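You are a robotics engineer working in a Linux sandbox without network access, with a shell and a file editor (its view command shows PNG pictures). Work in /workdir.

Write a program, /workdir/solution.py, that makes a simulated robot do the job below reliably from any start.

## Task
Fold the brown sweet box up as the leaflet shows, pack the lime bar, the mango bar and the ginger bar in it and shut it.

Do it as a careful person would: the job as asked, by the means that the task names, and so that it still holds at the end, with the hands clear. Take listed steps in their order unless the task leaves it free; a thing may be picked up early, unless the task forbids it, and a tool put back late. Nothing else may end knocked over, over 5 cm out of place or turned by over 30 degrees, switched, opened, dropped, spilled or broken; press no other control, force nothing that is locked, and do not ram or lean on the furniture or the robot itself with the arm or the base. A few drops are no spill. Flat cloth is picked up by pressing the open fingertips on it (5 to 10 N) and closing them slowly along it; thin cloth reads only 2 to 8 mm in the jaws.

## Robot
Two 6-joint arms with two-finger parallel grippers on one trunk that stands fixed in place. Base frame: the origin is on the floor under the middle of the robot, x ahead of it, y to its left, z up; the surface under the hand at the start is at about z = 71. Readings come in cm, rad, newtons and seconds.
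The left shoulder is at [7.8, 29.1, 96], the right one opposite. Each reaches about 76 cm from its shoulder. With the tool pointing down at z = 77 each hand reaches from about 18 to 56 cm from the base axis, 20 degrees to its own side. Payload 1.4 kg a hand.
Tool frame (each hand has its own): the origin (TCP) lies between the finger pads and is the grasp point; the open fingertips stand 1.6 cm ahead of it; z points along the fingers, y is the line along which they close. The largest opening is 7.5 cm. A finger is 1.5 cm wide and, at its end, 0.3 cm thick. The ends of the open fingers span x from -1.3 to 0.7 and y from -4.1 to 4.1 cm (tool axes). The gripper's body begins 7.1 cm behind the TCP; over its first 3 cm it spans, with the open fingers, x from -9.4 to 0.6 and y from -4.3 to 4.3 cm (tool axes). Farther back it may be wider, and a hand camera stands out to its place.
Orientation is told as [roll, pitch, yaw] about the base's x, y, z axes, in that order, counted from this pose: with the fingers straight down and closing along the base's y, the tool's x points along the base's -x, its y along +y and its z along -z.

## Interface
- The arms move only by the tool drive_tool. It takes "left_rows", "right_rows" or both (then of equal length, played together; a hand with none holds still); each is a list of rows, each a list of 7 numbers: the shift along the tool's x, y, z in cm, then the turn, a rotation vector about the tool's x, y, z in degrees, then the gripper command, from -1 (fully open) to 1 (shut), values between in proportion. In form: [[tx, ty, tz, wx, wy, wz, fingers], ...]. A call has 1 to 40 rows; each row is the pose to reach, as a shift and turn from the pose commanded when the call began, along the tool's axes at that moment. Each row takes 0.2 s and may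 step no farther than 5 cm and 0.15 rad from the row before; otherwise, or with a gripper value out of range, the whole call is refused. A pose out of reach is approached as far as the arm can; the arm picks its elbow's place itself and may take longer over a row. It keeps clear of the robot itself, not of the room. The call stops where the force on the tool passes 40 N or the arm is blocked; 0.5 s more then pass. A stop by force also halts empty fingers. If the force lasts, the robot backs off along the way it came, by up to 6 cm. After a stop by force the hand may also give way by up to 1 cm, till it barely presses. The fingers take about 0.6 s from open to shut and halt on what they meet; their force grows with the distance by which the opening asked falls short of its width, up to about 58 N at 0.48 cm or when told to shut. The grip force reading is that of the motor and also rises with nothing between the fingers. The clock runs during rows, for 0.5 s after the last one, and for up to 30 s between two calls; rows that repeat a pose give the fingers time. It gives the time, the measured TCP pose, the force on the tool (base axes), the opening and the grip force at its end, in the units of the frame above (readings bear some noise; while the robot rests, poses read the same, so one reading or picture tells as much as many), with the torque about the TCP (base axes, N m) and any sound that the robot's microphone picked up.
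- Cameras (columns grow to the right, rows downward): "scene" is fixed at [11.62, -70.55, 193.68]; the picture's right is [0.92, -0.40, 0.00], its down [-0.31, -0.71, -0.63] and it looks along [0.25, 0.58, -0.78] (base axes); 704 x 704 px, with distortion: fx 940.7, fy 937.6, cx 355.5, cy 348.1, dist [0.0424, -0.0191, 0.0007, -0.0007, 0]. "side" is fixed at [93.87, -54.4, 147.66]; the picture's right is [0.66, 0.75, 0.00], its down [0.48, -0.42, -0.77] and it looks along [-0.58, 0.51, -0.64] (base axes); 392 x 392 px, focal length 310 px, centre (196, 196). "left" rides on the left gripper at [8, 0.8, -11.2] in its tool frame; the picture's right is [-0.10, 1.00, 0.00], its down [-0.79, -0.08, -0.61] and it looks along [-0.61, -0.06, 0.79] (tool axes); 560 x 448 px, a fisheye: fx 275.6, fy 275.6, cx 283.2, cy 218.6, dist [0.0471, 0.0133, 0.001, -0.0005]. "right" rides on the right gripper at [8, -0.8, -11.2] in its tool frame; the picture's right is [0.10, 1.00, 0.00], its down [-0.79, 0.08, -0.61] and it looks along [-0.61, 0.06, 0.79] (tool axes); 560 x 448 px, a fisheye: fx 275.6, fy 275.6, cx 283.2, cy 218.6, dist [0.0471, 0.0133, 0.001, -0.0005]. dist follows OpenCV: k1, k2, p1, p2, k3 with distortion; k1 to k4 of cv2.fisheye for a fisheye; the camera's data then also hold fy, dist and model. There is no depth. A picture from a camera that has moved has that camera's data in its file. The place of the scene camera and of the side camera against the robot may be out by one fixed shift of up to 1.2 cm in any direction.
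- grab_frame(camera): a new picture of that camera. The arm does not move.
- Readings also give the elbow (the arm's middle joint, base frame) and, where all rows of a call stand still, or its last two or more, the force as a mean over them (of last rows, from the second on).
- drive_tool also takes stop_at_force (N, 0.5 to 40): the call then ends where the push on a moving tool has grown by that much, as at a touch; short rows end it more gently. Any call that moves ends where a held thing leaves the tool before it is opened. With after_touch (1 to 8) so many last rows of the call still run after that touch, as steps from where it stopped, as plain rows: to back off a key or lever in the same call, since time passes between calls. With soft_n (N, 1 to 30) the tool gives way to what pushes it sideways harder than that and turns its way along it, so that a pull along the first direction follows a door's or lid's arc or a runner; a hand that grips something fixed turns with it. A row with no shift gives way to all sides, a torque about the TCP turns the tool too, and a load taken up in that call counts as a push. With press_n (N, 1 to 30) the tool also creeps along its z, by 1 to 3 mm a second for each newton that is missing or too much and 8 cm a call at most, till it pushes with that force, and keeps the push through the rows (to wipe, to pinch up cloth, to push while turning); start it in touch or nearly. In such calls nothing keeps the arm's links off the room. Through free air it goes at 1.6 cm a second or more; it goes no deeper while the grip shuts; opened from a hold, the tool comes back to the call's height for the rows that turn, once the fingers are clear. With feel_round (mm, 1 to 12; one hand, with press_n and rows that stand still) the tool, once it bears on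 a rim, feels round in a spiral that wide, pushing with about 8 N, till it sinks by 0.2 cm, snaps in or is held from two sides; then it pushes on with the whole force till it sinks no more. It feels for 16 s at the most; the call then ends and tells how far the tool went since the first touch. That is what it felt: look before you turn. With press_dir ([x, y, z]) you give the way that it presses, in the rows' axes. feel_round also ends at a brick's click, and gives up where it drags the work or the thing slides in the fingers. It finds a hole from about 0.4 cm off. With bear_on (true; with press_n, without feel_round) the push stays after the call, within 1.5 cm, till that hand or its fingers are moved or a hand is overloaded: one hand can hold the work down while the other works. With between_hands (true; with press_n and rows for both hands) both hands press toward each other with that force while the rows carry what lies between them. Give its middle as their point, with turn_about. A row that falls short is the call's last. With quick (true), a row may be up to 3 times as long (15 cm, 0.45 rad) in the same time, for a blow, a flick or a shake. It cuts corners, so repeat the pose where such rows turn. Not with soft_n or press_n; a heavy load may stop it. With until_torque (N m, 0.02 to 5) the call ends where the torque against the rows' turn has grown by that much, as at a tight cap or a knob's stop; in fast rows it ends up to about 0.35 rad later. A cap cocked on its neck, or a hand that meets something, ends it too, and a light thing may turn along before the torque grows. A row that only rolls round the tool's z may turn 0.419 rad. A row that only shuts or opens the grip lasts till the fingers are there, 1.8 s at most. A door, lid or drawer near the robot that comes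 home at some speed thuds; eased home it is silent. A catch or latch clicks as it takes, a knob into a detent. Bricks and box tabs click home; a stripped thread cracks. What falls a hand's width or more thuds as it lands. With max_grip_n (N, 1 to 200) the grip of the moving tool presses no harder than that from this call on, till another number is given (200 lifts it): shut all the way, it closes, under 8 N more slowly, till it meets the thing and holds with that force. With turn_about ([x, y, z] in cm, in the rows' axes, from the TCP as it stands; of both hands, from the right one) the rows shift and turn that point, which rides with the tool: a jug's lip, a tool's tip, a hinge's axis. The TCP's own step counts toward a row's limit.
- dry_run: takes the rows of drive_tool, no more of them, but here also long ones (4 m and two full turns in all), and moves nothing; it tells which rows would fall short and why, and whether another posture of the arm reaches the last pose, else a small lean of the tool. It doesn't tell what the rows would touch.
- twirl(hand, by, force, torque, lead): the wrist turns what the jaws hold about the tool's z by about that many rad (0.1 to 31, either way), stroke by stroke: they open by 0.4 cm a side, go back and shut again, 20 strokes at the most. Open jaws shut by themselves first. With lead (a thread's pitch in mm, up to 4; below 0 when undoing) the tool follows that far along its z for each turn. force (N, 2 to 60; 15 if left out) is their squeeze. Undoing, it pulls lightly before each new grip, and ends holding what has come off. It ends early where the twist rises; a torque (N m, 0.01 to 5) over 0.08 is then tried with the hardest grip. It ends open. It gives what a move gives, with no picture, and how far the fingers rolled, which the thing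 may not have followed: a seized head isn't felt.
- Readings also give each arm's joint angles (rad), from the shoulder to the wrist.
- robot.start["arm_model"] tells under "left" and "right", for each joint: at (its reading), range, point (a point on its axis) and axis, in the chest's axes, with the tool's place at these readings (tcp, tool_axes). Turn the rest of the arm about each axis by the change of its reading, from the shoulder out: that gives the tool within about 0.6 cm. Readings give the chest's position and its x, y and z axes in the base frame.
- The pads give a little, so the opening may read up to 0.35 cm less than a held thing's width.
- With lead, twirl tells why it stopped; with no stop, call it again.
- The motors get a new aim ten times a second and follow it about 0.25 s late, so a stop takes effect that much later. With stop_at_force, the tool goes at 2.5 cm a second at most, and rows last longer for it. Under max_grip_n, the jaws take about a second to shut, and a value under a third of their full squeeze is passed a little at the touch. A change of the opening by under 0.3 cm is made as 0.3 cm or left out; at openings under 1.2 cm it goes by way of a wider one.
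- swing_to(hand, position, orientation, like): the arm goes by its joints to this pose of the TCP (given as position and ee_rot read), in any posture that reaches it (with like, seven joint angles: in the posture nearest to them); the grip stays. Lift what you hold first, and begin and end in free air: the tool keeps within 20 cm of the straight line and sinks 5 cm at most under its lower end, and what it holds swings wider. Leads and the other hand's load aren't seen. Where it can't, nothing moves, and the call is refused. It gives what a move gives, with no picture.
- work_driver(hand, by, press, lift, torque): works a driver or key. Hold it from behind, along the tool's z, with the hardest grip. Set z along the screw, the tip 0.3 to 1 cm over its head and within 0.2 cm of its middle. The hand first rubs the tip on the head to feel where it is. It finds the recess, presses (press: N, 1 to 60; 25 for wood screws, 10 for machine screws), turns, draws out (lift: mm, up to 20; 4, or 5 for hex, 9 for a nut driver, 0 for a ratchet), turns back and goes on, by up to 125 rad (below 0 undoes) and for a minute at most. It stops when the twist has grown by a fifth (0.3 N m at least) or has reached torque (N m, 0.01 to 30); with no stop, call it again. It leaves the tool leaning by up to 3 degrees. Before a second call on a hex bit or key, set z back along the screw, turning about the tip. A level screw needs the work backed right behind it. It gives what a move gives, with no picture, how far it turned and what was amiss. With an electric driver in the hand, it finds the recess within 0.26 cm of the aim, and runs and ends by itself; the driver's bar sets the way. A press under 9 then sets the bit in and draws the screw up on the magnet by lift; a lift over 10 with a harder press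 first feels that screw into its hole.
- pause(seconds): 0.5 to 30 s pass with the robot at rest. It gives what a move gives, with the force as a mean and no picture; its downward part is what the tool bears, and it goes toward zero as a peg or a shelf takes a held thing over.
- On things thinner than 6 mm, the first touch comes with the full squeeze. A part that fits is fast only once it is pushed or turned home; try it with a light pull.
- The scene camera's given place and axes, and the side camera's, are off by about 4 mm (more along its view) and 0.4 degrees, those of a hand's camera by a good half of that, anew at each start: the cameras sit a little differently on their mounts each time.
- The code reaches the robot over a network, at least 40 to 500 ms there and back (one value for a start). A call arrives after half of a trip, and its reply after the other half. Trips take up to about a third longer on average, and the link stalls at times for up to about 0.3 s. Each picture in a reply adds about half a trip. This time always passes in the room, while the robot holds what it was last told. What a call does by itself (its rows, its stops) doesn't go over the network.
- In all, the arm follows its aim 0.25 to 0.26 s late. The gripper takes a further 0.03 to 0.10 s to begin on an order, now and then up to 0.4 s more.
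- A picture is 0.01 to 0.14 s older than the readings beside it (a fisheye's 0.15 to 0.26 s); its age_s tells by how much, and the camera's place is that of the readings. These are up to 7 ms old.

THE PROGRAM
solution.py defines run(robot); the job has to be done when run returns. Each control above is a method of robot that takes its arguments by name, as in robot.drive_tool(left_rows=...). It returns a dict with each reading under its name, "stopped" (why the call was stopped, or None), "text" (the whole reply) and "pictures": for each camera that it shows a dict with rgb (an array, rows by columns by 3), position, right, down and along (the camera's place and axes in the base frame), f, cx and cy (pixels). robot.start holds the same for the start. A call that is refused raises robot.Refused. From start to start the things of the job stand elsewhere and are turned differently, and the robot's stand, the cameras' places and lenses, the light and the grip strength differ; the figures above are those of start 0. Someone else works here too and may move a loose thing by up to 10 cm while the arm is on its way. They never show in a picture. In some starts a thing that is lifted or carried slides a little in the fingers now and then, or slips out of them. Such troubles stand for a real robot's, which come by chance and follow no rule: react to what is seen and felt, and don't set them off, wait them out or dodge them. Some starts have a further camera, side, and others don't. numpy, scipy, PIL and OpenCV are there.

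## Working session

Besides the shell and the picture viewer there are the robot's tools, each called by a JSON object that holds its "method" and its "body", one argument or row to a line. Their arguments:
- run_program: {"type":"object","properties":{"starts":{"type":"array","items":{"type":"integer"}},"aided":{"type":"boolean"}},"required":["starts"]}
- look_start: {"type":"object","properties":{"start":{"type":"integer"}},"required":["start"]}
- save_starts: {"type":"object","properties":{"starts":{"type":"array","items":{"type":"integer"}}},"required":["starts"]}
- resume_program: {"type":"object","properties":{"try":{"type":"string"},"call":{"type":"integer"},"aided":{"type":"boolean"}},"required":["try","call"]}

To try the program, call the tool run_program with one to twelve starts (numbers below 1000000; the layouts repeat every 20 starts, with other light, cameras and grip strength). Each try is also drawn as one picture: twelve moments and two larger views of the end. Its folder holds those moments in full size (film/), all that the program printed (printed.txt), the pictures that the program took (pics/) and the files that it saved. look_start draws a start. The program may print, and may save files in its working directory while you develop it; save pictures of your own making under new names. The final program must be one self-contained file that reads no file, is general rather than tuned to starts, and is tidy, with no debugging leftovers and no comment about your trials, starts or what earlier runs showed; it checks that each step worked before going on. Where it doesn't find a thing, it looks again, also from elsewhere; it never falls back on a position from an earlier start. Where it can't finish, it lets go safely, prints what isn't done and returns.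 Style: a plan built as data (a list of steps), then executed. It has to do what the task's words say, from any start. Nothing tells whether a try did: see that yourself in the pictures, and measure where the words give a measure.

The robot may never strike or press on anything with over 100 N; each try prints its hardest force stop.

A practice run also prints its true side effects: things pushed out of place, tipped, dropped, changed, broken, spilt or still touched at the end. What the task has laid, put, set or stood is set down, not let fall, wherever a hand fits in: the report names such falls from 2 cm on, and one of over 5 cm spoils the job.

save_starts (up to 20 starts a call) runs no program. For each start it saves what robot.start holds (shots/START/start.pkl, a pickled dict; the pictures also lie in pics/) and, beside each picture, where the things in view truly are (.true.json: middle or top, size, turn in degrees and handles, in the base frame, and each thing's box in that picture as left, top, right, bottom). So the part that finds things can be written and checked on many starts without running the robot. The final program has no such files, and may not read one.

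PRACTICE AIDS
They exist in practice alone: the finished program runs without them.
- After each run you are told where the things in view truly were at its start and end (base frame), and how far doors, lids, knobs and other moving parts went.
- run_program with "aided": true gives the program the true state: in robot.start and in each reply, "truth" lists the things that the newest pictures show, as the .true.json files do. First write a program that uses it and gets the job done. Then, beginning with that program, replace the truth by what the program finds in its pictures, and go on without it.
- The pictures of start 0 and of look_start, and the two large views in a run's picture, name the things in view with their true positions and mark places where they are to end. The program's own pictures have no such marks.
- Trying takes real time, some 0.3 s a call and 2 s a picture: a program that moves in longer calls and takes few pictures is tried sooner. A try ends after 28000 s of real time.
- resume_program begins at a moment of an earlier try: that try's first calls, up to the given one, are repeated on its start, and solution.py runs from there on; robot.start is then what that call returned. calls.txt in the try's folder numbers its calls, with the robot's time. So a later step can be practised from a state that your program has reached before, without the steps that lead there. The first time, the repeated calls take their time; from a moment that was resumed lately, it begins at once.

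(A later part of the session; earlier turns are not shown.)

```bash
cd /workdir && cat src/d_fit.py src/e_world.py
```

```text
# ---------------------------------------------------------------- fitting the box to a picture

class View:
    """A picture of a hand camera. Points are given in the camera's axes."""

    def __init__(self, picture):
        self.picture = picture
        self.rgb = cv2.GaussianBlur(picture['rgb'].astype(np.float32), (0, 0), 0.7)
        red, green, blue = cv2.split(cv2.GaussianBlur(self.rgb, (0, 0), 0.8) + 3)
        warm, yellow = np.log(red / green), np.log(green / blue)
        card = (warm > 0.02) & (warm < 0.42) & (yellow > 0.17) & (yellow > 0.95 * warm)
        level = np.percentile(red[card], 70) if card.sum() > 2000 else 150
        blocked = (red < 0.42 * level) & (yellow + warm < 0.4) | (red < 0.2 * level)
        self.card = (card & (red > 0.2 * level)).astype(np.float32)
        self.free = 1 - blocked.astype(np.float32)
        self.tan, self.hue = ((self.rgb[..., 1] - k * self.rgb[..., 2]).clip(0) + 0.07 * level for k in (0.55, 0.88))

    def project(self, points):
        p, k = self.picture, self.picture['dist']
        radius = np.hypot(points[..., 0], points[..., 1]) + 1e-9
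        angle = np.arctan2(radius, points[..., 2]).clip(0, 1.45)
        a2 = angle * angle
        scale = angle * (1 + a2 * (k[0] + a2 * (k[1] + a2 * (k[2] + a2 * k[3])))) / radius
        return points[..., :2] * scale[..., None] * (p['f'], p.get('fy', p['f'])) + (p['cx'], p['cy'])

    @staticmethod
    def read(image, pixels):
        flat = pixels.reshape(len(pixels), -1, 2).astype(np.float32)
        return cv2.remap(image, flat, None, cv2.INTER_LINEAR).reshape(pixels.shape[:-1])


class Edges:
    """The edges of the box that a view should show, each as a step from card to something darker."""

    def __init__(self, view, R0, t0, angles, panels=None):
        B = BLANK
        R, t = B.fold(R0, t0, angles)
        pick = np.arange(len(B.owner)) if panels is None else np.flatnonzero(panels[B.owner])
        owner, crease = B.owner[pick], B.crease[pick]
        middle = np.einsum('nij,nj->ni', R[owner], B.points[pick]) + t[owner]
        out = np.einsum('nij,nj->ni', R[owner], B.normals[pick])
        ray = unit(middle)
        face = R[owner, :, 2] * -np.sign((R[owner, :, 2] * ray).sum(1))[:, None]
        along = cross(out, face)
        aside = unit(cross(ray, along))
        aside *= np.sign((aside * (out - 0.05 * face)).sum(1))[:, None]
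        face_seen, cut_seen = (aside * out).sum(1), -(aside * face).sum(1) * ~crease
        near = middle + HALF_CARD * np.where(crease[:, None], aside, face)
        far = middle - HALF_CARD * face
        ahead = B.depth(R, t, np.vstack([near - 0.1 * aside, near + 0.4 * aside, far + 0.15 * aside]),
                        np.r_[owner, np.where(crease, -1, owner), owner]).reshape(3, -1)
        outline = np.isinf(ahead[1])
        first = (ahead[0] < 0.3) & (face_seen > 0.08) & (outline | (cut_seen > 0.25) & (ahead[1] < 0.3))
        second = (cut_seen > 0.4) & np.isfinite(ahead[2]) & (ahead[2] < -0.3)
        keep = np.r_[np.flatnonzero(first), np.flatnonzero(second)]
        points, aside = np.vstack([near[first], far[second]]), np.vstack([aside[first], -aside[second]])
        pixels = view.project(points)
        inside = (np.abs(pixels - (280, 224)) < (274, 218)).all(1) & (unit(points)[:, 2] > 0.5)
        self.outline = np.r_[outline[first], np.zeros(second.sum(), bool)][inside]
        self.edge = np.r_[B.edge[pick][first], 200 + B.edge[pick][second]][inside]
        keep, aside = keep[inside], aside[inside]
        self.points, self.pixels, self.owner, self.aside = points[inside], pixels[inside], owner[keep], aside
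        self.along = (view.project(self.points + 0.02 * along[keep]) - self.pixels) / 0.02
        self.normal = unit(self.along[:, ::-1] * (1, -1))
        scale = ((view.project(self.points + 0.02 * aside) - self.pixels) * self.normal).sum(1) / 0.02
        self.normal *= np.sign(scale)[:, None]
        self.scale = np.abs(scale)
        self.weight = np.minimum(1, np.linalg.norm(self.along, axis=1) / 8)
        self.view, self.R, self.t = view, R, t

    def jacobian(self):
        """Pixels across each edge for a shift and a turn of the box, in its axes, and for each crease."""
        B, R, t = BLANK, self.R, self.t
        force = self.aside * self.scale[:, None]
        axes = np.einsum('kij,kj->ki', R, B.axis)[1:]
        pivots = (np.einsum('kij,kj->ki', R, B.pivot) + t)[1:]
        moment = cross(self.points, force)
        creases = (moment @ axes.T - force @ cross(axes, pivots).T) * B.below[1:, self.owner].T
        return np.hstack([force @ R[0], cross(self.points - t[0], force) @ R[0], creases])

    def search(self, image, reach, count=4):
        """The strongest steps across each edge: their offsets and strengths, and whether the edge is in sight."""
        view, offsets = self.view, np.arange(-2 * reach - 6, 2 * reach + 11) / 2
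        line = self.pixels[:, None] + offsets[:, None] * self.normal[:, None]
        tan = sum(view.read(image, line + k * self.along[:, None]) for k in (-0.2, -0.1, 0, 0.1, 0.2))
        card, free = view.read(view.card, line), view.read(view.free, line)
        inner, outer = tan[:, 3:-11], tan[:, 7:-7]
        step = (inner - outer) / (inner + outer + 1e-3)
        rise = inner - outer
        before, here, after = rise[:, :-2], rise[:, 1:-1], rise[:, 2:]
        strength = ((step[:, 1:-1] - 0.025) / 0.09).clip(0, 1.3) * (here >= before) * (here > after)
        strength *= card[:, 1:-15] * np.maximum(free[:, 15:-1], free[:, 12:-4])
        place = offsets[6:-10] + 0.25 * (before - after) / np.minimum(before - 2 * here + after, -1e-6)
        best = np.argsort(-strength * (1 - 0.3 * np.abs(offsets[6:-10]) / reach), 1)[:, :count]
        middle = 2 * reach + 6
        in_sight = free[:, middle - 5] * np.maximum(free[:, middle + 9], free[:, middle + 6]) > 0.5
        strength = np.take_along_axis(strength, best, 1)
        return np.take_along_axis(place, best, 1) * (strength > 0), strength, in_sight

    def support(self, width=1.3):
        """How well the picture bears out each edge, from 0 to 1, and whether it is in sight."""
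        if len(self.pixels) == 0:
            return np.zeros(0), np.zeros(0, bool)
        support = 0
        for image in (self.view.tan, self.view.hue):
            place, strength, in_sight = self.search(image, 4, 2)
            support = np.maximum(support, (strength.clip(0, 1) * np.exp(-0.5 * (place / width) ** 2)).max(1))
        return support, in_sight

    def score(self, width=1.3):
        support, in_sight = self.support(width)
        return float((self.weight * in_sight * (support - np.where(self.outline, 0.4, 0.25))).sum())


class Fit:
    """The box in a view. Its unknowns are a shift, a turn and the creases' angles, counted from a first guess."""

    def __init__(self, view, R0, t0, angles, spread):
        self.view, self.R0, self.t0, self.angles0 = view, R0, t0, angles
        self.spread, self.prior = spread, np.linalg.inv(spread)
        self.x = np.zeros(len(spread))
        self.information = np.zeros_like(spread)

    def state(self, x=None):
        x = self.x if x is None else x
        return self.R0 @ exp_rot(x[3:6]), self.t0 + self.R0 @ x[:3], self.angles0 + np.r_[0, np.degrees(x[6:])]

    def edges(self, x=None, panels=None):
        return Edges(self.view, *self.state(x), panels)

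    def refine(self, spread, panels=None, tries=1):
        """Pulls the edges onto the steps that lie within the given spread, from several beginnings."""
        edges = self.edges(panels=panels)
        if len(edges.pixels) < 10:
            return
        J = edges.jacobian()
        wide = np.sqrt(np.einsum('ni,ij,nj->n', J, spread, J))
        place, strength, _ = edges.search(self.view.tan, int(np.clip(2.5 * np.percentile(wide, 85), 4, 40)))
        share = edges.weight / (1 + np.bincount(edges.edge)[edges.edge] / 5)
        noise = 0.25 + 0.015 * edges.scale
        d = np.random.default_rng(0).standard_normal((tries, len(spread))) @ np.linalg.cholesky(spread).T
        d[0] = 0
        first = np.clip(np.median(wide) / (2 if tries > 1 else 1), 1.5, 7)
        for width in np.r_[np.geomspace(first, 1.0, 7), 0.8]:
            miss = place - (d @ J.T)[..., None]
            liking = strength * np.exp(-0.5 * (miss / width) ** 2)
            miss = np.take_along_axis(miss, liking.argmax(2)[..., None], 2)[..., 0]
            liking = liking.max(2).clip(0, 1)
            w = liking * share / (noise ** 2 + (width - 0.8) ** 2)
            information = (J.T * w[:, None]) @ J
            pull = (w * miss) @ J - (self.x + d) @ self.prior
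            d += np.linalg.solve(information + self.prior, pull[..., None])[..., 0]
        cost = np.einsum('mi,ij,mj->m', self.x + d, self.prior, self.x + d)
        best = np.argmax(liking @ edges.weight - 0.5 * cost)
        self.x, self.information = self.x + d[best], information[best]

    def left_over(self):
        return np.linalg.inv(self.information + self.prior)

    def swing(self, panel):
        """Tries all likely angles of one crease."""
        k = 5 + panel
        sigma, trials = np.sqrt(self.spread[k, k]), []
        for angle in np.radians(np.arange(-15, 180, 1.5) - self.angles0[panel]):
            if abs(angle) < 4 * sigma:
                x = self.x.copy()
                x[k] = angle
                trials.append((self.edges(x, BLANK.below[panel]).score(1.8) - 0.3 * (angle / sigma) ** 2, angle))
        self.x[k] = max(trials, default=(0, 0))[1]

    def places(self):
        """The likeliest places of the box on the table, far round the first guess."""
        edges = self.edges()
        R, t, angles = self.state()
        flat_R, flat_t = BLANK.fold(np.eye(3), np.zeros(3), angles)
        pick = np.flatnonzero(~BLANK.crease | (angles[BLANK.owner] > 30))[::3]
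        owner = BLANK.owner[pick]
        points = np.einsum('nij,nj->ni', flat_R[owner], BLANK.points[pick]) + flat_t[owner]
        along = np.einsum('nij,nj->ni', flat_R[owner], cross(EZ, BLANK.normals[pick]))
        shifts = np.array([(x, y, 0) for x in np.arange(-14, 14.1) for y in np.arange(-14, 14.1)])
        tan, found = cv2.GaussianBlur(self.view.tan * (0.7 + 0.3 * self.view.card), (0, 0), 1.5), []
        for yaw in np.arange(-44, 45, 4.0):
            Q = R @ turn(EZ, yaw)
            aside = unit(cross(points @ Q.T + t, along @ Q.T))
            aside *= np.sign((aside * (np.einsum('nij,nj->ni', flat_R[owner], BLANK.normals[pick]) @ Q.T)).sum(1))[:, None]
            outline = np.isinf(BLANK.depth(Q @ flat_R, flat_t @ Q.T + t, points @ Q.T + t + 0.8 * aside, -1))
            where = (points @ Q.T)[outline] + (t + shifts @ R.T)[:, None]
            inner, outer = (self.view.project(where + k * aside[outline]) for k in (-0.8, 0.8))
            a, b = self.view.read(tan, inner), self.view.read(tan, outer)
            step = np.tanh(8 * (a - b) / (a + b + 1e-3))
            in_sight = self.view.read(self.view.free, inner) * self.view.read(self.view.free, outer)
            score = (in_sight * (np.minimum(step, self.view.read(self.view.card, inner)) - 0.3)).sum(1)
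            found += [(score[i], np.r_[shifts[i], 0, 0, np.radians(yaw)]) for i in np.argsort(-score)[:3]]
        best = []
        for _, x in sorted(found, key=lambda item: -item[0]):
            if len(best) < 4 and all(np.abs((x - y) * (1, 1, 1, 1, 1, 16)).max() > 1.5 for y in best):
                best.append(x)
        return best

    def solve(self):
        """Fits the panels that are well known first, then finds the others. Gives the share of the outline seen."""
        loose = [i for i in range(1, len(BLANK.names)) if self.spread[5 + i, 5 + i] > np.radians(4) ** 2]
        firm = ~BLANK.below[loose].any(0)
        self.refine(self.spread, firm, tries=40)
        if loose:
            self.refine(4 * self.left_over(), firm)
        for panel in loose + (loose if len(loose) > 1 else []):
            self.swing(panel)
        near = self.left_over() * 4
        near = np.linalg.inv(np.linalg.inv(near) + np.diag([0] * 6 + [np.radians(2.5) ** -2] * (len(near) - 6)))
        self.refine(near, tries=12)
        self.refine(self.left_over())
        edges = self.edges()
        support, in_sight = edges.support()
        weight = edges.weight * in_sight * edges.outline
        self.seen, self.share = weight.sum(), (weight * support).sum() / (weight.sum() + 5)
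        self.merit = (weight * (support - 0.4)).sum()
        return self


# ---------------------------------------------------------------- what is known of the box and the arms

class World:
    """A Kalman filter over the box's place (x, y, z, yaw), its creases and the errors of both arms."""

    CREASES = slice(4, 18)
    ERRORS = {'left': slice(18, 37), 'right': slice(37, 56)}

    def __init__(self, arms):
        self.arms = arms
        self.x = np.r_[46, 14, 72.5, 0, np.zeros(14), arms['left'].errors, arms['right'].errors]
        self.P = np.diag(np.r_[10, 10, 1, 0.5, [0.004] * 14, Arm.SPREAD, Arm.SPREAD] ** 2)
        self.placed = False

    @property
    def origin(self):
        return self.x[:3]

    @property
    def yaw(self):
        return np.degrees(self.x[3])

    @property
    def axes(self):
        return turn(EZ, self.yaw)

    def at(self, x, y, z):
        return self.origin + self.axes @ (x, y, z)

    def local(self, point):
        return (point - self.origin) @ self.axes

    def angle(self, panel):
        return np.degrees(self.x[3 + BLANK.index[panel]])

    def doubt(self, panel):
        k = 3 + BLANK.index[panel]
        return np.degrees(np.sqrt(self.P[k, k]))

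    def beyond(self, panel, angle):
        """Whether a crease is known to stand at an angle at least."""
        return self.angle(panel) >= angle and self.doubt(panel) < 6

    def panels(self, changed=()):
        angles = np.r_[0, np.degrees(self.x[self.CREASES])]
        for panel, angle in dict(changed).items():
            angles[BLANK.index[panel]] = angle
        return BLANK.fold(self.axes, self.origin, angles)

    def spot(self, panel, out, along=0.0, changed=()):
        """A point in a panel, counted from the middle of its crease, with the way out there and the inner normal."""
        i = BLANK.index[panel]
        R, t = (part[i] for part in self.panels(changed))
        return R @ (BLANK.pivot[i] + out * BLANK.out[i] + along * BLANK.axis[i]) + t, R @ BLANK.out[i], R[:, 2]

    def rims(self, without=()):
        """Points on the edges of the panels that stand up from the table."""
        R, t = self.panels()
        points = np.einsum('nij,nj->ni', R[BLANK.owner], BLANK.points) + t[BLANK.owner]
        return points[(points[:, 2] > self.origin[2] + 1) & ~np.isin(BLANK.owner, [BLANK.index[name] for name in without])]

    def top(self):
        """The height of the box's highest corner."""
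        return max((outline @ R.T + t)[:, 2].max() for outline, R, t in zip(BLANK.outline, *self.panels()))

    def reset(self, k, value, spread):
        self.x[k] = value
        self.P[k, :] = self.P[:, k] = 0
        self.P[k, k] = spread ** 2

    def expect(self, panel, angle, spread):
        self.reset(3 + BLANK.index[panel], np.radians(angle), np.radians(spread))

    def stir(self, shift=0.3, yaw=1.5, creases=1.5):
        """Allows for what a touch may have done to the box."""
        folded = np.abs(self.x[self.CREASES]) > 0.1
        spread = np.r_[shift, shift, 0.01, np.radians(yaw), np.radians(np.where(folded, creases, 0.1))]
        self.P[:18, :18] += np.diag(spread ** 2)

    def seen_from(self, hand, x):
        """The box's axes, origin and creases in the axes of a hand's camera."""
        R, t = self.arms[hand].camera(x[self.ERRORS[hand]])
        return R.T @ exp_rot(EZ * x[3]), R.T @ (x[:3] - t), np.r_[0, np.degrees(x[self.CREASES])]

    @staticmethod
    def between(a, b):
        return np.r_[(b[1] - a[1]) @ a[0], log_rot(a[0].T @ b[0]), np.radians(b[2] - a[2])[1:]]

    def linear(self, hand, x):
        """What a camera should see, how that depends on the state, and what no state explains."""
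        seen, H = self.seen_from(hand, x), np.zeros((20, len(x)))
        H[6:, self.CREASES] = np.eye(14)
        for k in np.r_[0:4, self.ERRORS[hand]]:
            H[:, k] = self.between(seen, self.seen_from(hand, x + 1e-5 * (np.arange(len(x)) == k))) / 1e-5
        tips = (np.array([0, 0, 14.0]) - seen[1]) @ seen[0]
        lever = np.eye(20)
        lever[:3, 3:6] = cross(tips, np.eye(3)).T
        noise = lever @ np.diag(np.r_[[0.06] * 3, [0.003] * 3, [0.008] * 14] ** 2) @ lever.T
        return seen, H, noise

    def fit(self, hand, view):
        """Finds the box in a view, near where it should be or else far round there."""
        seen, H, noise = self.linear(hand, self.x)
        best = Fit(view, *seen, H @ self.P @ H.T + 4 * noise).solve() if self.placed else None
        if best is not None and best.share > 0.72:
            return best, False
        P = self.P.copy()
        P[:4, :] = P[:, :4] = 0
        P[:4, :4] = np.diag(np.array([0.8, 0.8, 1.0 if not self.placed else 0.15, 0.05]) ** 2)
        spread = H @ P @ H.T + 9 * noise
        guess = Fit(view, *seen, spread)
        fits = [Fit(view, *guess.state(np.r_[x, np.zeros(14)]), spread).solve() for x in guess.places()]
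        found = max(fits, key=lambda fit: fit.merit)
        return (found, True) if best is None or found.merit > best.merit + 4 else (best, False)

    def update(self, hand, picture):
        """Learns from a picture. Tells whether the box was seen in it."""
        fit, moved = self.fit(hand, View(picture))
        if fit.share < 0.62 or fit.seen < (50 if moved else 25):
            return False
        if moved:
            for k, spread in ((0, 10), (1, 10), (3, 0.5)):
                self.reset(k, self.x[k], spread)
        x, prior = self.x.copy(), np.linalg.inv(self.P)
        for _ in range(4 if moved else 2):
            seen, H, noise = self.linear(hand, x)
            information = np.linalg.solve(np.eye(20) + fit.information @ noise, fit.information)
            P = np.linalg.inv(prior + H.T @ information @ H)
            x = x + P @ (H.T @ information @ self.between(seen, fit.state()) + prior @ (self.x - x))
        self.x, self.P, self.placed = x, (P + P.T) / 2, True
        for name, arm in self.arms.items():
            arm.errors = x[self.ERRORS[name]].copy()
        return True
```

```bash
cd /workdir && cat src/f_rig.py src/h_pliers.py
```

```text
# ---------------------------------------------------------------- moving and looking

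class Rig:
    """Moves the hands in true coordinates and keeps the filter up to date."""

    def __init__(self, robot):
        self.robot = robot
        self.arms = {hand: Arm(robot.start, hand) for hand in HANDS}
        self.world = World(self.arms)
        self.heard, self.holds = '', {}

    def take(self, reply):
        for arm in self.arms.values():
            arm.read(reply)
        return reply

    def wait(self, seconds):
        self.take(self.robot.pause(seconds=seconds))

    def picture(self, hand):
        return self.take(self.robot.grab_frame(camera=hand))['pictures'][hand]

    def here(self, hand):
        arm = self.arms[hand]
        return Way(*arm.aimed()[1:], arm.gap)

    def track(self, arm, ways, speed, spin):
        """The joint commands, openings, expected readings and loads, row by row."""
        true, tip, R = arm.aimed()
        last, rows = (arm.aim + arm.load / STIFFNESS, arm.gap, arm.aim, arm.load), []
        for way in ways:
            count = int(np.linalg.norm(way.tip - tip) / 3) + 1 if way.straight else 1
            spun, gap, load = log_rot(way.R @ R.T), last[1], last[3]
            for s in np.arange(1, count + 1) / count:
                part = Way(tip + s * (way.tip - tip), exp_rot(s * spun) @ R, 0, way.force)
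                part.at = part.tip + way.at - way.tip
                true, aim, wanted, miss = arm.plan(part, true if way.straight else arm.seed(way.tip))
                if miss > 0.5:
                    raise Failed(f'the {arm.name} hand cannot reach {np.round(part.tip)}')
                wanted = load + s * (wanted - load)
                goal = (aim + wanted / STIFFNESS, gap + s * (way.gap - gap), aim, wanted)
                rows += self.between(arm, last, goal, speed, spin)
                last = goal
            tip, R = way.tip, way.R
        aim = arm.aim
        for k, row in enumerate(rows):
            arm.drag, aim = np.clip(arm.drag + (row[2] - aim) / np.radians(0.3), -1, 1), row[2]
            rows[k] = (row[0] + arm.drag * FRICTION - SAG, *row[1:])
        return rows

    @staticmethod
    def between(arm, a, b, speed, spin):
        poses = [arm.chain(a[0] + s * (b[0] - a[0]))[:2] for s in np.linspace(0, 1, 7)]
        steps = [max(np.linalg.norm(p[0] - o[0]) / speed, np.linalg.norm(log_rot(p[1] @ o[1].T)) / spin)
                 for o, p in zip(poses, poses[1:])]
        count = int(6 * max(steps)) + 1
        return [tuple(u + (v - u) * s for u, v in zip(a, b)) for s in np.arange(1, count + 1) / count]

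    def move(self, hand, ways, speed=3.0, spin=0.11, rest=1, **options):
        """Takes a hand along the ways. Tells whether it got through them."""
        arm = self.arms[hand]
        rows = self.track(arm, ways, speed, spin)
        rows += rows[-1:] * rest
        for first in range(0, len(rows), 40):
            tip0, R0 = arm.chain(arm.command)[:2]
            sent = []
            for command, gap, _, _ in rows[first:first + 40]:
                tip, R = arm.chain(command)[:2]
                shift = (tip - TIP * R[:, 2] - tip0 + TIP * R0[:, 2]) @ R0
                grip = np.clip(1 - 2 * gap / OPEN, -1, 1)
                sent.append([float(v) for v in (*shift, *np.degrees(log_rot(R0.T @ R)), grip)])
            reply = self.take(self.robot.drive_tool(**{hand + '_rows': sent}, **options))
            self.heard += reply['text']
            arm.command, arm.gap, arm.aim, arm.load = rows[first:first + 40][-1]
            if reply['stopped'] or any('out of reach' in key for key in reply):
                arm.command, arm.aim, arm.load, arm.adrift = arm.q.copy(), arm.q.copy(), np.zeros(6), True
                return False
        return True

    def travel(self, hand, way):
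        """Takes a hand to a pose over the top of the box."""
        arm, here = self.arms[hand], self.here(hand)
        clear = max(self.world.top(), self.world.origin[2] + 2.6) + 1.5
        near = np.linalg.norm((way.tip - here.tip)[:2]) < 2 and np.linalg.norm(log_rot(way.R @ here.R.T)) < 0.2
        if near and not arm.adrift:
            self.move(hand, [way])
            return
        for height in clear + np.arange(0, 13, 3):
            up, over = (w.moved(EZ * max(0, height - w.tip[2]), force=(0, 0, 0)) for w in (here, way))
            a, b = arm.plan(up, arm.aimed()[0])[0], arm.plan(over, arm.seed(over.tip))[0]
            poses = [arm.chain(a + s * (b - a))[:2] for s in np.linspace(0, 1, 12)]
            if min((HAND_POINTS @ R.T + tip)[:, 2].min() for tip, R in poses) + arm.errors[18] > clear - 1.2:
                break
        over.straight = False
        self.move(hand, [up, over, way], rest=1 + 2 * arm.adrift)
        for _ in range(3):
            if not arm.adrift and np.abs(arm.q - arm.aim).max() < 0.04:
                break
            arm.command, arm.aim, arm.adrift = arm.command + arm.q - arm.aim, arm.q.copy(), False
            self.move(hand, [way])

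    def park(self, hand):
        """Takes a hand out of the other's way."""
        arm = self.arms[hand]
        azimuth = 25 * np.sign(arm.points[0, 1])
        tip = np.r_[arm.points[0, :2] + 24 * np.array([cos(azimuth), sin(azimuth)]), 96]
        self.travel(hand, Way(tip, leaning(azimuth, 0, 0), OPEN))

    def choose(self, hand, options, what, coming=None):
        """The best of several (ways to check, bonus, result) that the arm can reach, clear of the other's ways."""
        arm, now, balls = self.arms[hand], self.here(hand).R, self.arms[OTHER[hand]].room(coming)
        best = (-np.inf, None)
        for ways, bonus, result in sorted(options, key=lambda option: -option[1]):
            bonus -= 0.02 * np.linalg.norm(log_rot(ways[0].R @ now.T))
            if 0.15 + bonus > best[0]:
                room = arm.margin(ways, balls)
                if room > 0.02 and min(room, 0.15) + bonus > best[0]:
                    best = (min(room, 0.15) + bonus, result)
        if best[1] is None:
            raise Failed(f'the {hand} hand cannot reach {what}')
        return best[1]

    def insist(self, hand, way, direction, most):
        """Pushes harder along a direction till the fingertips have got to their place. Gives the way with that push."""
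        arm = self.arms[hand]
        for _ in range(3):
            short = (way.tip - arm.pose()[0]) @ direction
            J = direction @ arm.jacobian(arm.q)[:3]
            push = np.clip(way.force @ direction + short / (0.01 * J @ (J / STIFFNESS)), 0, most)
            if short < 0.12 or push < way.force @ direction + 0.2:
                break
            way = way.moved(force=way.force + (push - way.force @ direction) * direction)
            self.move(hand, [way], speed=0.5)
        return way

    def lift_off(self, hand, height=5.0):
        """Takes the push off a hand where it has got to, so that it drags nothing along, and draws it back."""
        here = Way(*self.arms[hand].pose(), self.arms[hand].gap)
        self.move(hand, [here.moved(0.3 * EZ)], speed=1.5, rest=0)
        self.move(hand, [here.moved(0.3 * EZ - height * here.R[:, 2])], speed=2.0)

    def look(self, hand):
        for _ in range(4):
            before = self.arms[hand].q
            self.wait(0.5)
            if np.abs(self.arms[hand].q - before).max() < 0.004:
                break
        return self.world.update(hand, self.picture(hand))

    def survey(self, hand):
        """Looks for the box from above, from one place after another."""
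        arm = self.arms[hand]
        for x, y, height, roll in ((0, 3, 17, 0), (-4, -6, 20, 35), (-4, 10, 20, -35), (-8, 2, 24, 0)):
            middle = self.world.origin + (x, y, 0)
            azimuth = heading(middle - arm.points[0])
            reach = min(np.linalg.norm((middle - arm.points[0])[:2]) - 6, 44)
            tip = np.r_[arm.points[0, :2] + reach * np.array([cos(azimuth), sin(azimuth)]), middle[2] + height]
            tip[2] = max(tip[2], self.world.top() + 3)
            self.travel(hand, Way(tip, leaning(azimuth, 0, roll), OPEN))
            if self.look(hand):
                return
        raise Failed('the box is not to be seen')

    def approach(self, hand, plan, done=lambda: False):
        """Goes to the first way of a plan and looks, till the plan stays the same. Gives it, or None if the job is done."""
        ways = plan()
        for _ in range(5):
            first = ways[0][0]
            self.travel(hand, first)
            if not self.look(hand):
                self.survey(hand)
                first = self.here(hand)
            if done():
                return None
            ways = plan()
            if np.linalg.norm(ways[0][0].tip - first.tip) < 2 and np.linalg.norm(log_rot(ways[0][0].R @ first.R.T)) < 0.15:
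                return ways
        raise Failed('the box does not stay where it is seen')

    def achieve(self, hand, plan, act, done, what, tries=4):
        """Repeats an action, planned anew from a fresh look each time, till a look shows that it has worked."""
        for _ in range(tries):
            ways = self.approach(hand, plan, done)
            if ways is None:
                return
            act(*ways)
            if self.look(hand) and done():
                return
        raise Failed(what)


# ---------------------------------------------------------------- folding a flap with one hand

CREASE_STIFFNESS = 0.066
PAD_STIFFNESS = 57


def springs_to(fold):
    """The angle at which a crease comes to rest after it was held at this one."""
    return max(0.0, 0.63 * fold - 7)


def fold_for(rest):
    return (rest + 7) / 0.63


class Pliers:
    """One fingertip pins the panel that lies on the table while the other finger folds its flap up and over.

    Points are (u, z) across the crease: u runs from the crease out along the flat flap.
    """

    STEEP = 30

    def __init__(self, world, panel, along, flip, wide):
        i = BLANK.index[panel]
        self.length, self.width, span, middle = FLAPS[panel]
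        self.panel, self.out, self.start = panel, world.axes @ BLANK.out[i], max(0.0, world.angle(panel))
        self.origin = world.at(*(BLANK.pivot[i] + (middle + along * span) * BLANK.axis[i]))
        self.flip, self.wide, self.low = flip, wide, self.start < self.STEEP
        self.away = max(0, self.out @ unit((self.origin - world.arms['left'].points[0]) * (1, 1, 0)))
        self.edge = self.face(self.start, 1)[-1, 0]
        back = self.length + 0.5 if wide else 0.35 if self.low else np.interp(self.start, (35, 55), (1.8, 0.8))
        self.pin = np.array([-min(OPEN - 0.6 - self.edge, back), HALF_CARD])
        self.level = np.degrees(np.interp(self.start, (3, 10), (-0.26, -0.15)) / (self.edge - self.pin[0]))

    def vector(self, u, z):
        return u * self.out + z * EZ

    def face(self, angle, side):
        """Points on the flap's outer (1) or inner (-1) face."""
        radius = np.linspace(0, self.length, 60)[:, None]
        return radius * (cos(angle), sin(angle)) + side * HALF_CARD * np.array([sin(angle), -cos(angle)])

    def resists(self, angle):
        """The force with which the edge springs back."""
        return CREASE_STIFFNESS * self.width * np.clip(angle - self.start, 0, 0.37 * angle + 7) / self.length

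    def way(self, tilt, gap, press=0.0, inward=0.0, lift=0.0, slide=0.0, squeeze=0.0):
        closing = self.vector(cos(tilt), sin(tilt))
        inward -= self.away * np.clip(tilt / 20, 0, 1) * (inward + 0.15)
        pin = self.origin + self.vector(*(self.pin + (slide, lift + 0.15 * abs(sin(tilt)))))
        R = frame(self.vector(sin(tilt), -cos(tilt)), self.flip * closing)
        return Way(pin + (0.15 + gap / 2) * closing, R, max(0.0, gap - squeeze), -press * self.vector(inward, 1), pin)

    def follow(self, arm):
        """Takes the pin to be where it has got to. Gives the tool's tilt."""
        tip, R = arm.pose()
        closing = self.flip * R[:, 1]
        shift = tip - (0.15 + arm.opening / 2) * closing - self.origin
        self.pin[0] = shift @ self.out
        self.origin = self.origin + (shift - self.pin[0] * self.out) * (1, 1, 0)
        return np.degrees(np.arcsin(closing[2]))

    def down(self):
        gap = min(self.edge - self.pin[0] + (0.7 if self.low else 0.9), OPEN)
        over = self.length * sin(min(self.start + 10, 90)) + 1.5
        ways = [self.way(self.level, gap, lift=lift) for lift in (over, 0.8, -0.3)]
        return ways + [self.way(self.level, gap, 12), self.way(self.level, gap, 25 if self.start < 40 else 17, 0.1)]

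    def roll(self, arm, tilt, gap):
        """The flap's edge sticks to the pad and rises as the tool rolls."""
        return self.way(tilt, arm.opening, np.interp(tilt, (15, 33), (25, 21)), 0.2).moved(gap=gap)

    def pinch(self, arm):
        """The closing pad drives the flap upright; then the pin slides up to it."""
        gaps = np.linspace(min(self.edge - self.pin[0], arm.opening), 0.8 - self.pin[0], 8)
        ways = [self.way(self.level, gap, 20, 0.3, squeeze=0.6) for gap in gaps]
        return ways + [self.way(self.level, 0.3, 7, slide=-0.35 - self.pin[0], squeeze=1)]

    def twist(self, most_tilt):
        return [self.way(tilt, 0.3, 8, squeeze=1) for tilt in np.linspace(0, most_tilt, 12)]

    def overfold(self, start, goal, most_tilt):
        """Presses an upright flap down toward the pin."""
        ways = []
        for angle in np.linspace(start, goal, int(abs(goal - start) / 3) + 2):
            outer, inner = self.face(angle, 1) - self.pin, self.face(angle, -1) - self.pin
            tilt = max(self.level, min(1.2 * (angle - max(self.start, 60)), heading(outer[34]), most_tilt))
            closing, up = (cos(tilt), sin(tilt)), (-sin(tilt), cos(tilt))
            if ways and (inner @ closing).min() < 0.25:
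                break
            gap = (outer[outer @ up > -0.1] @ closing).max(initial=0) - 0.15
            ways.append(self.way(tilt, gap, np.interp(angle, (70, 110), (17, 21)), 0.25))
        return ways

    def release(self, arm):
        tilt = self.follow(arm)
        if self.wide:
            return [self.way(tilt, arm.opening + 0.6, 18), self.way(tilt / 2, OPEN, 14), self.way(0, OPEN, 10)]
        return [self.way(tilt, min(self.length + 1.6, OPEN), 10)]


def plan_pliers(rig, panel, goal):
    """The pliers for the most effective stroke that the left arm can reach, and their greatest tilt."""
    def best(tilts, wide):
        options = []
        for tilt in tilts:
            for along in (0, -1, 1):
                for flip in (1, -1):
                    pliers = Pliers(rig.world, panel, along, flip, wide)
                    checks = [pliers.way(-2, 7, 23), pliers.way(tilt, 4.2, 21, 0.2) if pliers.low else pliers.way(tilt, 3, 16)]
                    options.append((checks, 0.012 * tilt - 0.025 * abs(along), (pliers, tilt)))
        return rig.choose('left', options, 'the ' + panel)

    if rig.world.angle(panel) < Pliers.STEEP:
        return best((40, 37, 34, 31, 28, 25, 22), False)
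    pliers, tilt = best((62, 56, 51, 46, 41, 37, 33, 29, 25, 20), False)
    return best((31, 27, 24, 20), True) if pliers.start > 50 and (tilt < 45 or goal > 148) and 86 + tilt < goal - 3 else (pliers, tilt)


def grip_edge(rig, pliers):
    """Closes on a low flap's edge, which slides the pin into the crease. Tells whether the edge resists."""
    arm = rig.arms['left']
    pliers.level -= np.clip(pliers.follow(arm) - pliers.level, -1.5, 1.5)
    width, wanted = pliers.edge - 0.2, np.interp(pliers.start, (3, 13), (16, 22))
    for _ in range(4):
        if arm.gap < width + 0.1:
            rig.move('left', [pliers.roll(arm, pliers.level, width + 0.15)], rest=0)
        rig.move('left', [pliers.roll(arm, pliers.level, width - wanted / PAD_STIFFNESS)])
        pliers.follow(arm)
        tell(rig, 'left', pliers.panel, width)  # DEV
        if arm.grip > 0.72 * wanted:
            break
        if pliers.start > 22 and arm.grip < 6 and arm.opening < pliers.edge - 0.5:
            return False
        width = arm.gap + (arm.grip / PAD_STIFFNESS if arm.grip > 1 else -0.05)
    return True


def pry(rig, pliers, goal, most_tilt):
    """Raises a flap that is gripped by its edge while the grip lasts. Tells whether that went smoothly, and how far."""
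    arm, risen = rig.arms['left'], 0
    most = min(goal - pliers.start, most_tilt - pliers.level)
    while risen < most and arm.grip * (0.4 + sin(pliers.start)) > pliers.resists(pliers.start + risen + 5):
        steps = np.linspace(risen, min(risen + 6, most), 5)[1:]
        if not rig.move('left', [pliers.roll(arm, pliers.level + step, arm.gap) for step in steps], rest=0):
            return False, pliers.start + risen
        risen = steps[-1]
    return True, pliers.start + risen


def stroke(rig, pliers, goal, most_tilt):
    """Folds a flap as far toward the goal as one stroke can, holds it and lets it go. Gives about how far that was."""
    arm, down = rig.arms['left'], pliers.down()
    rig.move('left', down[:2], max_grip_n=35)
    going, reached = rig.move('left', down[2:], speed=0.8), pliers.start
    if going and pliers.wide:
        going, reached = rig.move('left', pliers.overfold(pliers.start, goal - 12, most_tilt), spin=0.055), goal
        for angle in (goal - 5, goal):
            tell(rig, 'left', pliers.panel)  # DEV
            pliers.follow(arm)
            going = going and rig.move('left', pliers.overfold(angle, angle, most_tilt)[:1], spin=0.055, rest=3)
    elif going and pliers.low and grip_edge(rig, pliers):
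        going, reached = pry(rig, pliers, goal, most_tilt)
    elif going:
        going = rig.move('left', pliers.pinch(arm), speed=1.0, rest=4)
        tell(rig, 'left', pliers.panel)  # DEV
        pliers.follow(arm)
        reached = np.clip(goal, 86, 86 + most_tilt)
        going = going and rig.move('left', pliers.twist(reached - 86), spin=0.07)
    if going:
        tell(rig, 'left', pliers.panel, reached)  # DEV
        rig.wait(4)
    rig.move('left', pliers.release(arm) if going else [rig.here('left').moved(gap=OPEN)], speed=1.5)
    rig.lift_off('left', pliers.length + 1.5)
    return reached


def fold_flap(rig, panel, rest, most, place):
    """Folds a raised flap, stroke by stroke and by `most` at the most, till it stays at the angle `rest`."""
    world, goal, more, reached = rig.world, min(fold_for(rest + 2), most), 0, 0
    for _ in range(12):
        drag_box(rig, *place)
        if not rig.approach('left', lambda: [plan_pliers(rig, panel, goal + more)[0].down()], lambda: world.beyond(panel, rest - 2)):
            return
        if reached >= goal - 1:
            more += np.clip(goal - fold_for(world.angle(panel)), 0, 8)
        pliers, most_tilt = plan_pliers(rig, panel, goal + more)
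        reached = stroke(rig, pliers, goal + more, most_tilt)
        world.stir()
        world.expect(panel, springs_to(reached), 20)
    raise Failed(f'the {panel} does not stay folded')
```

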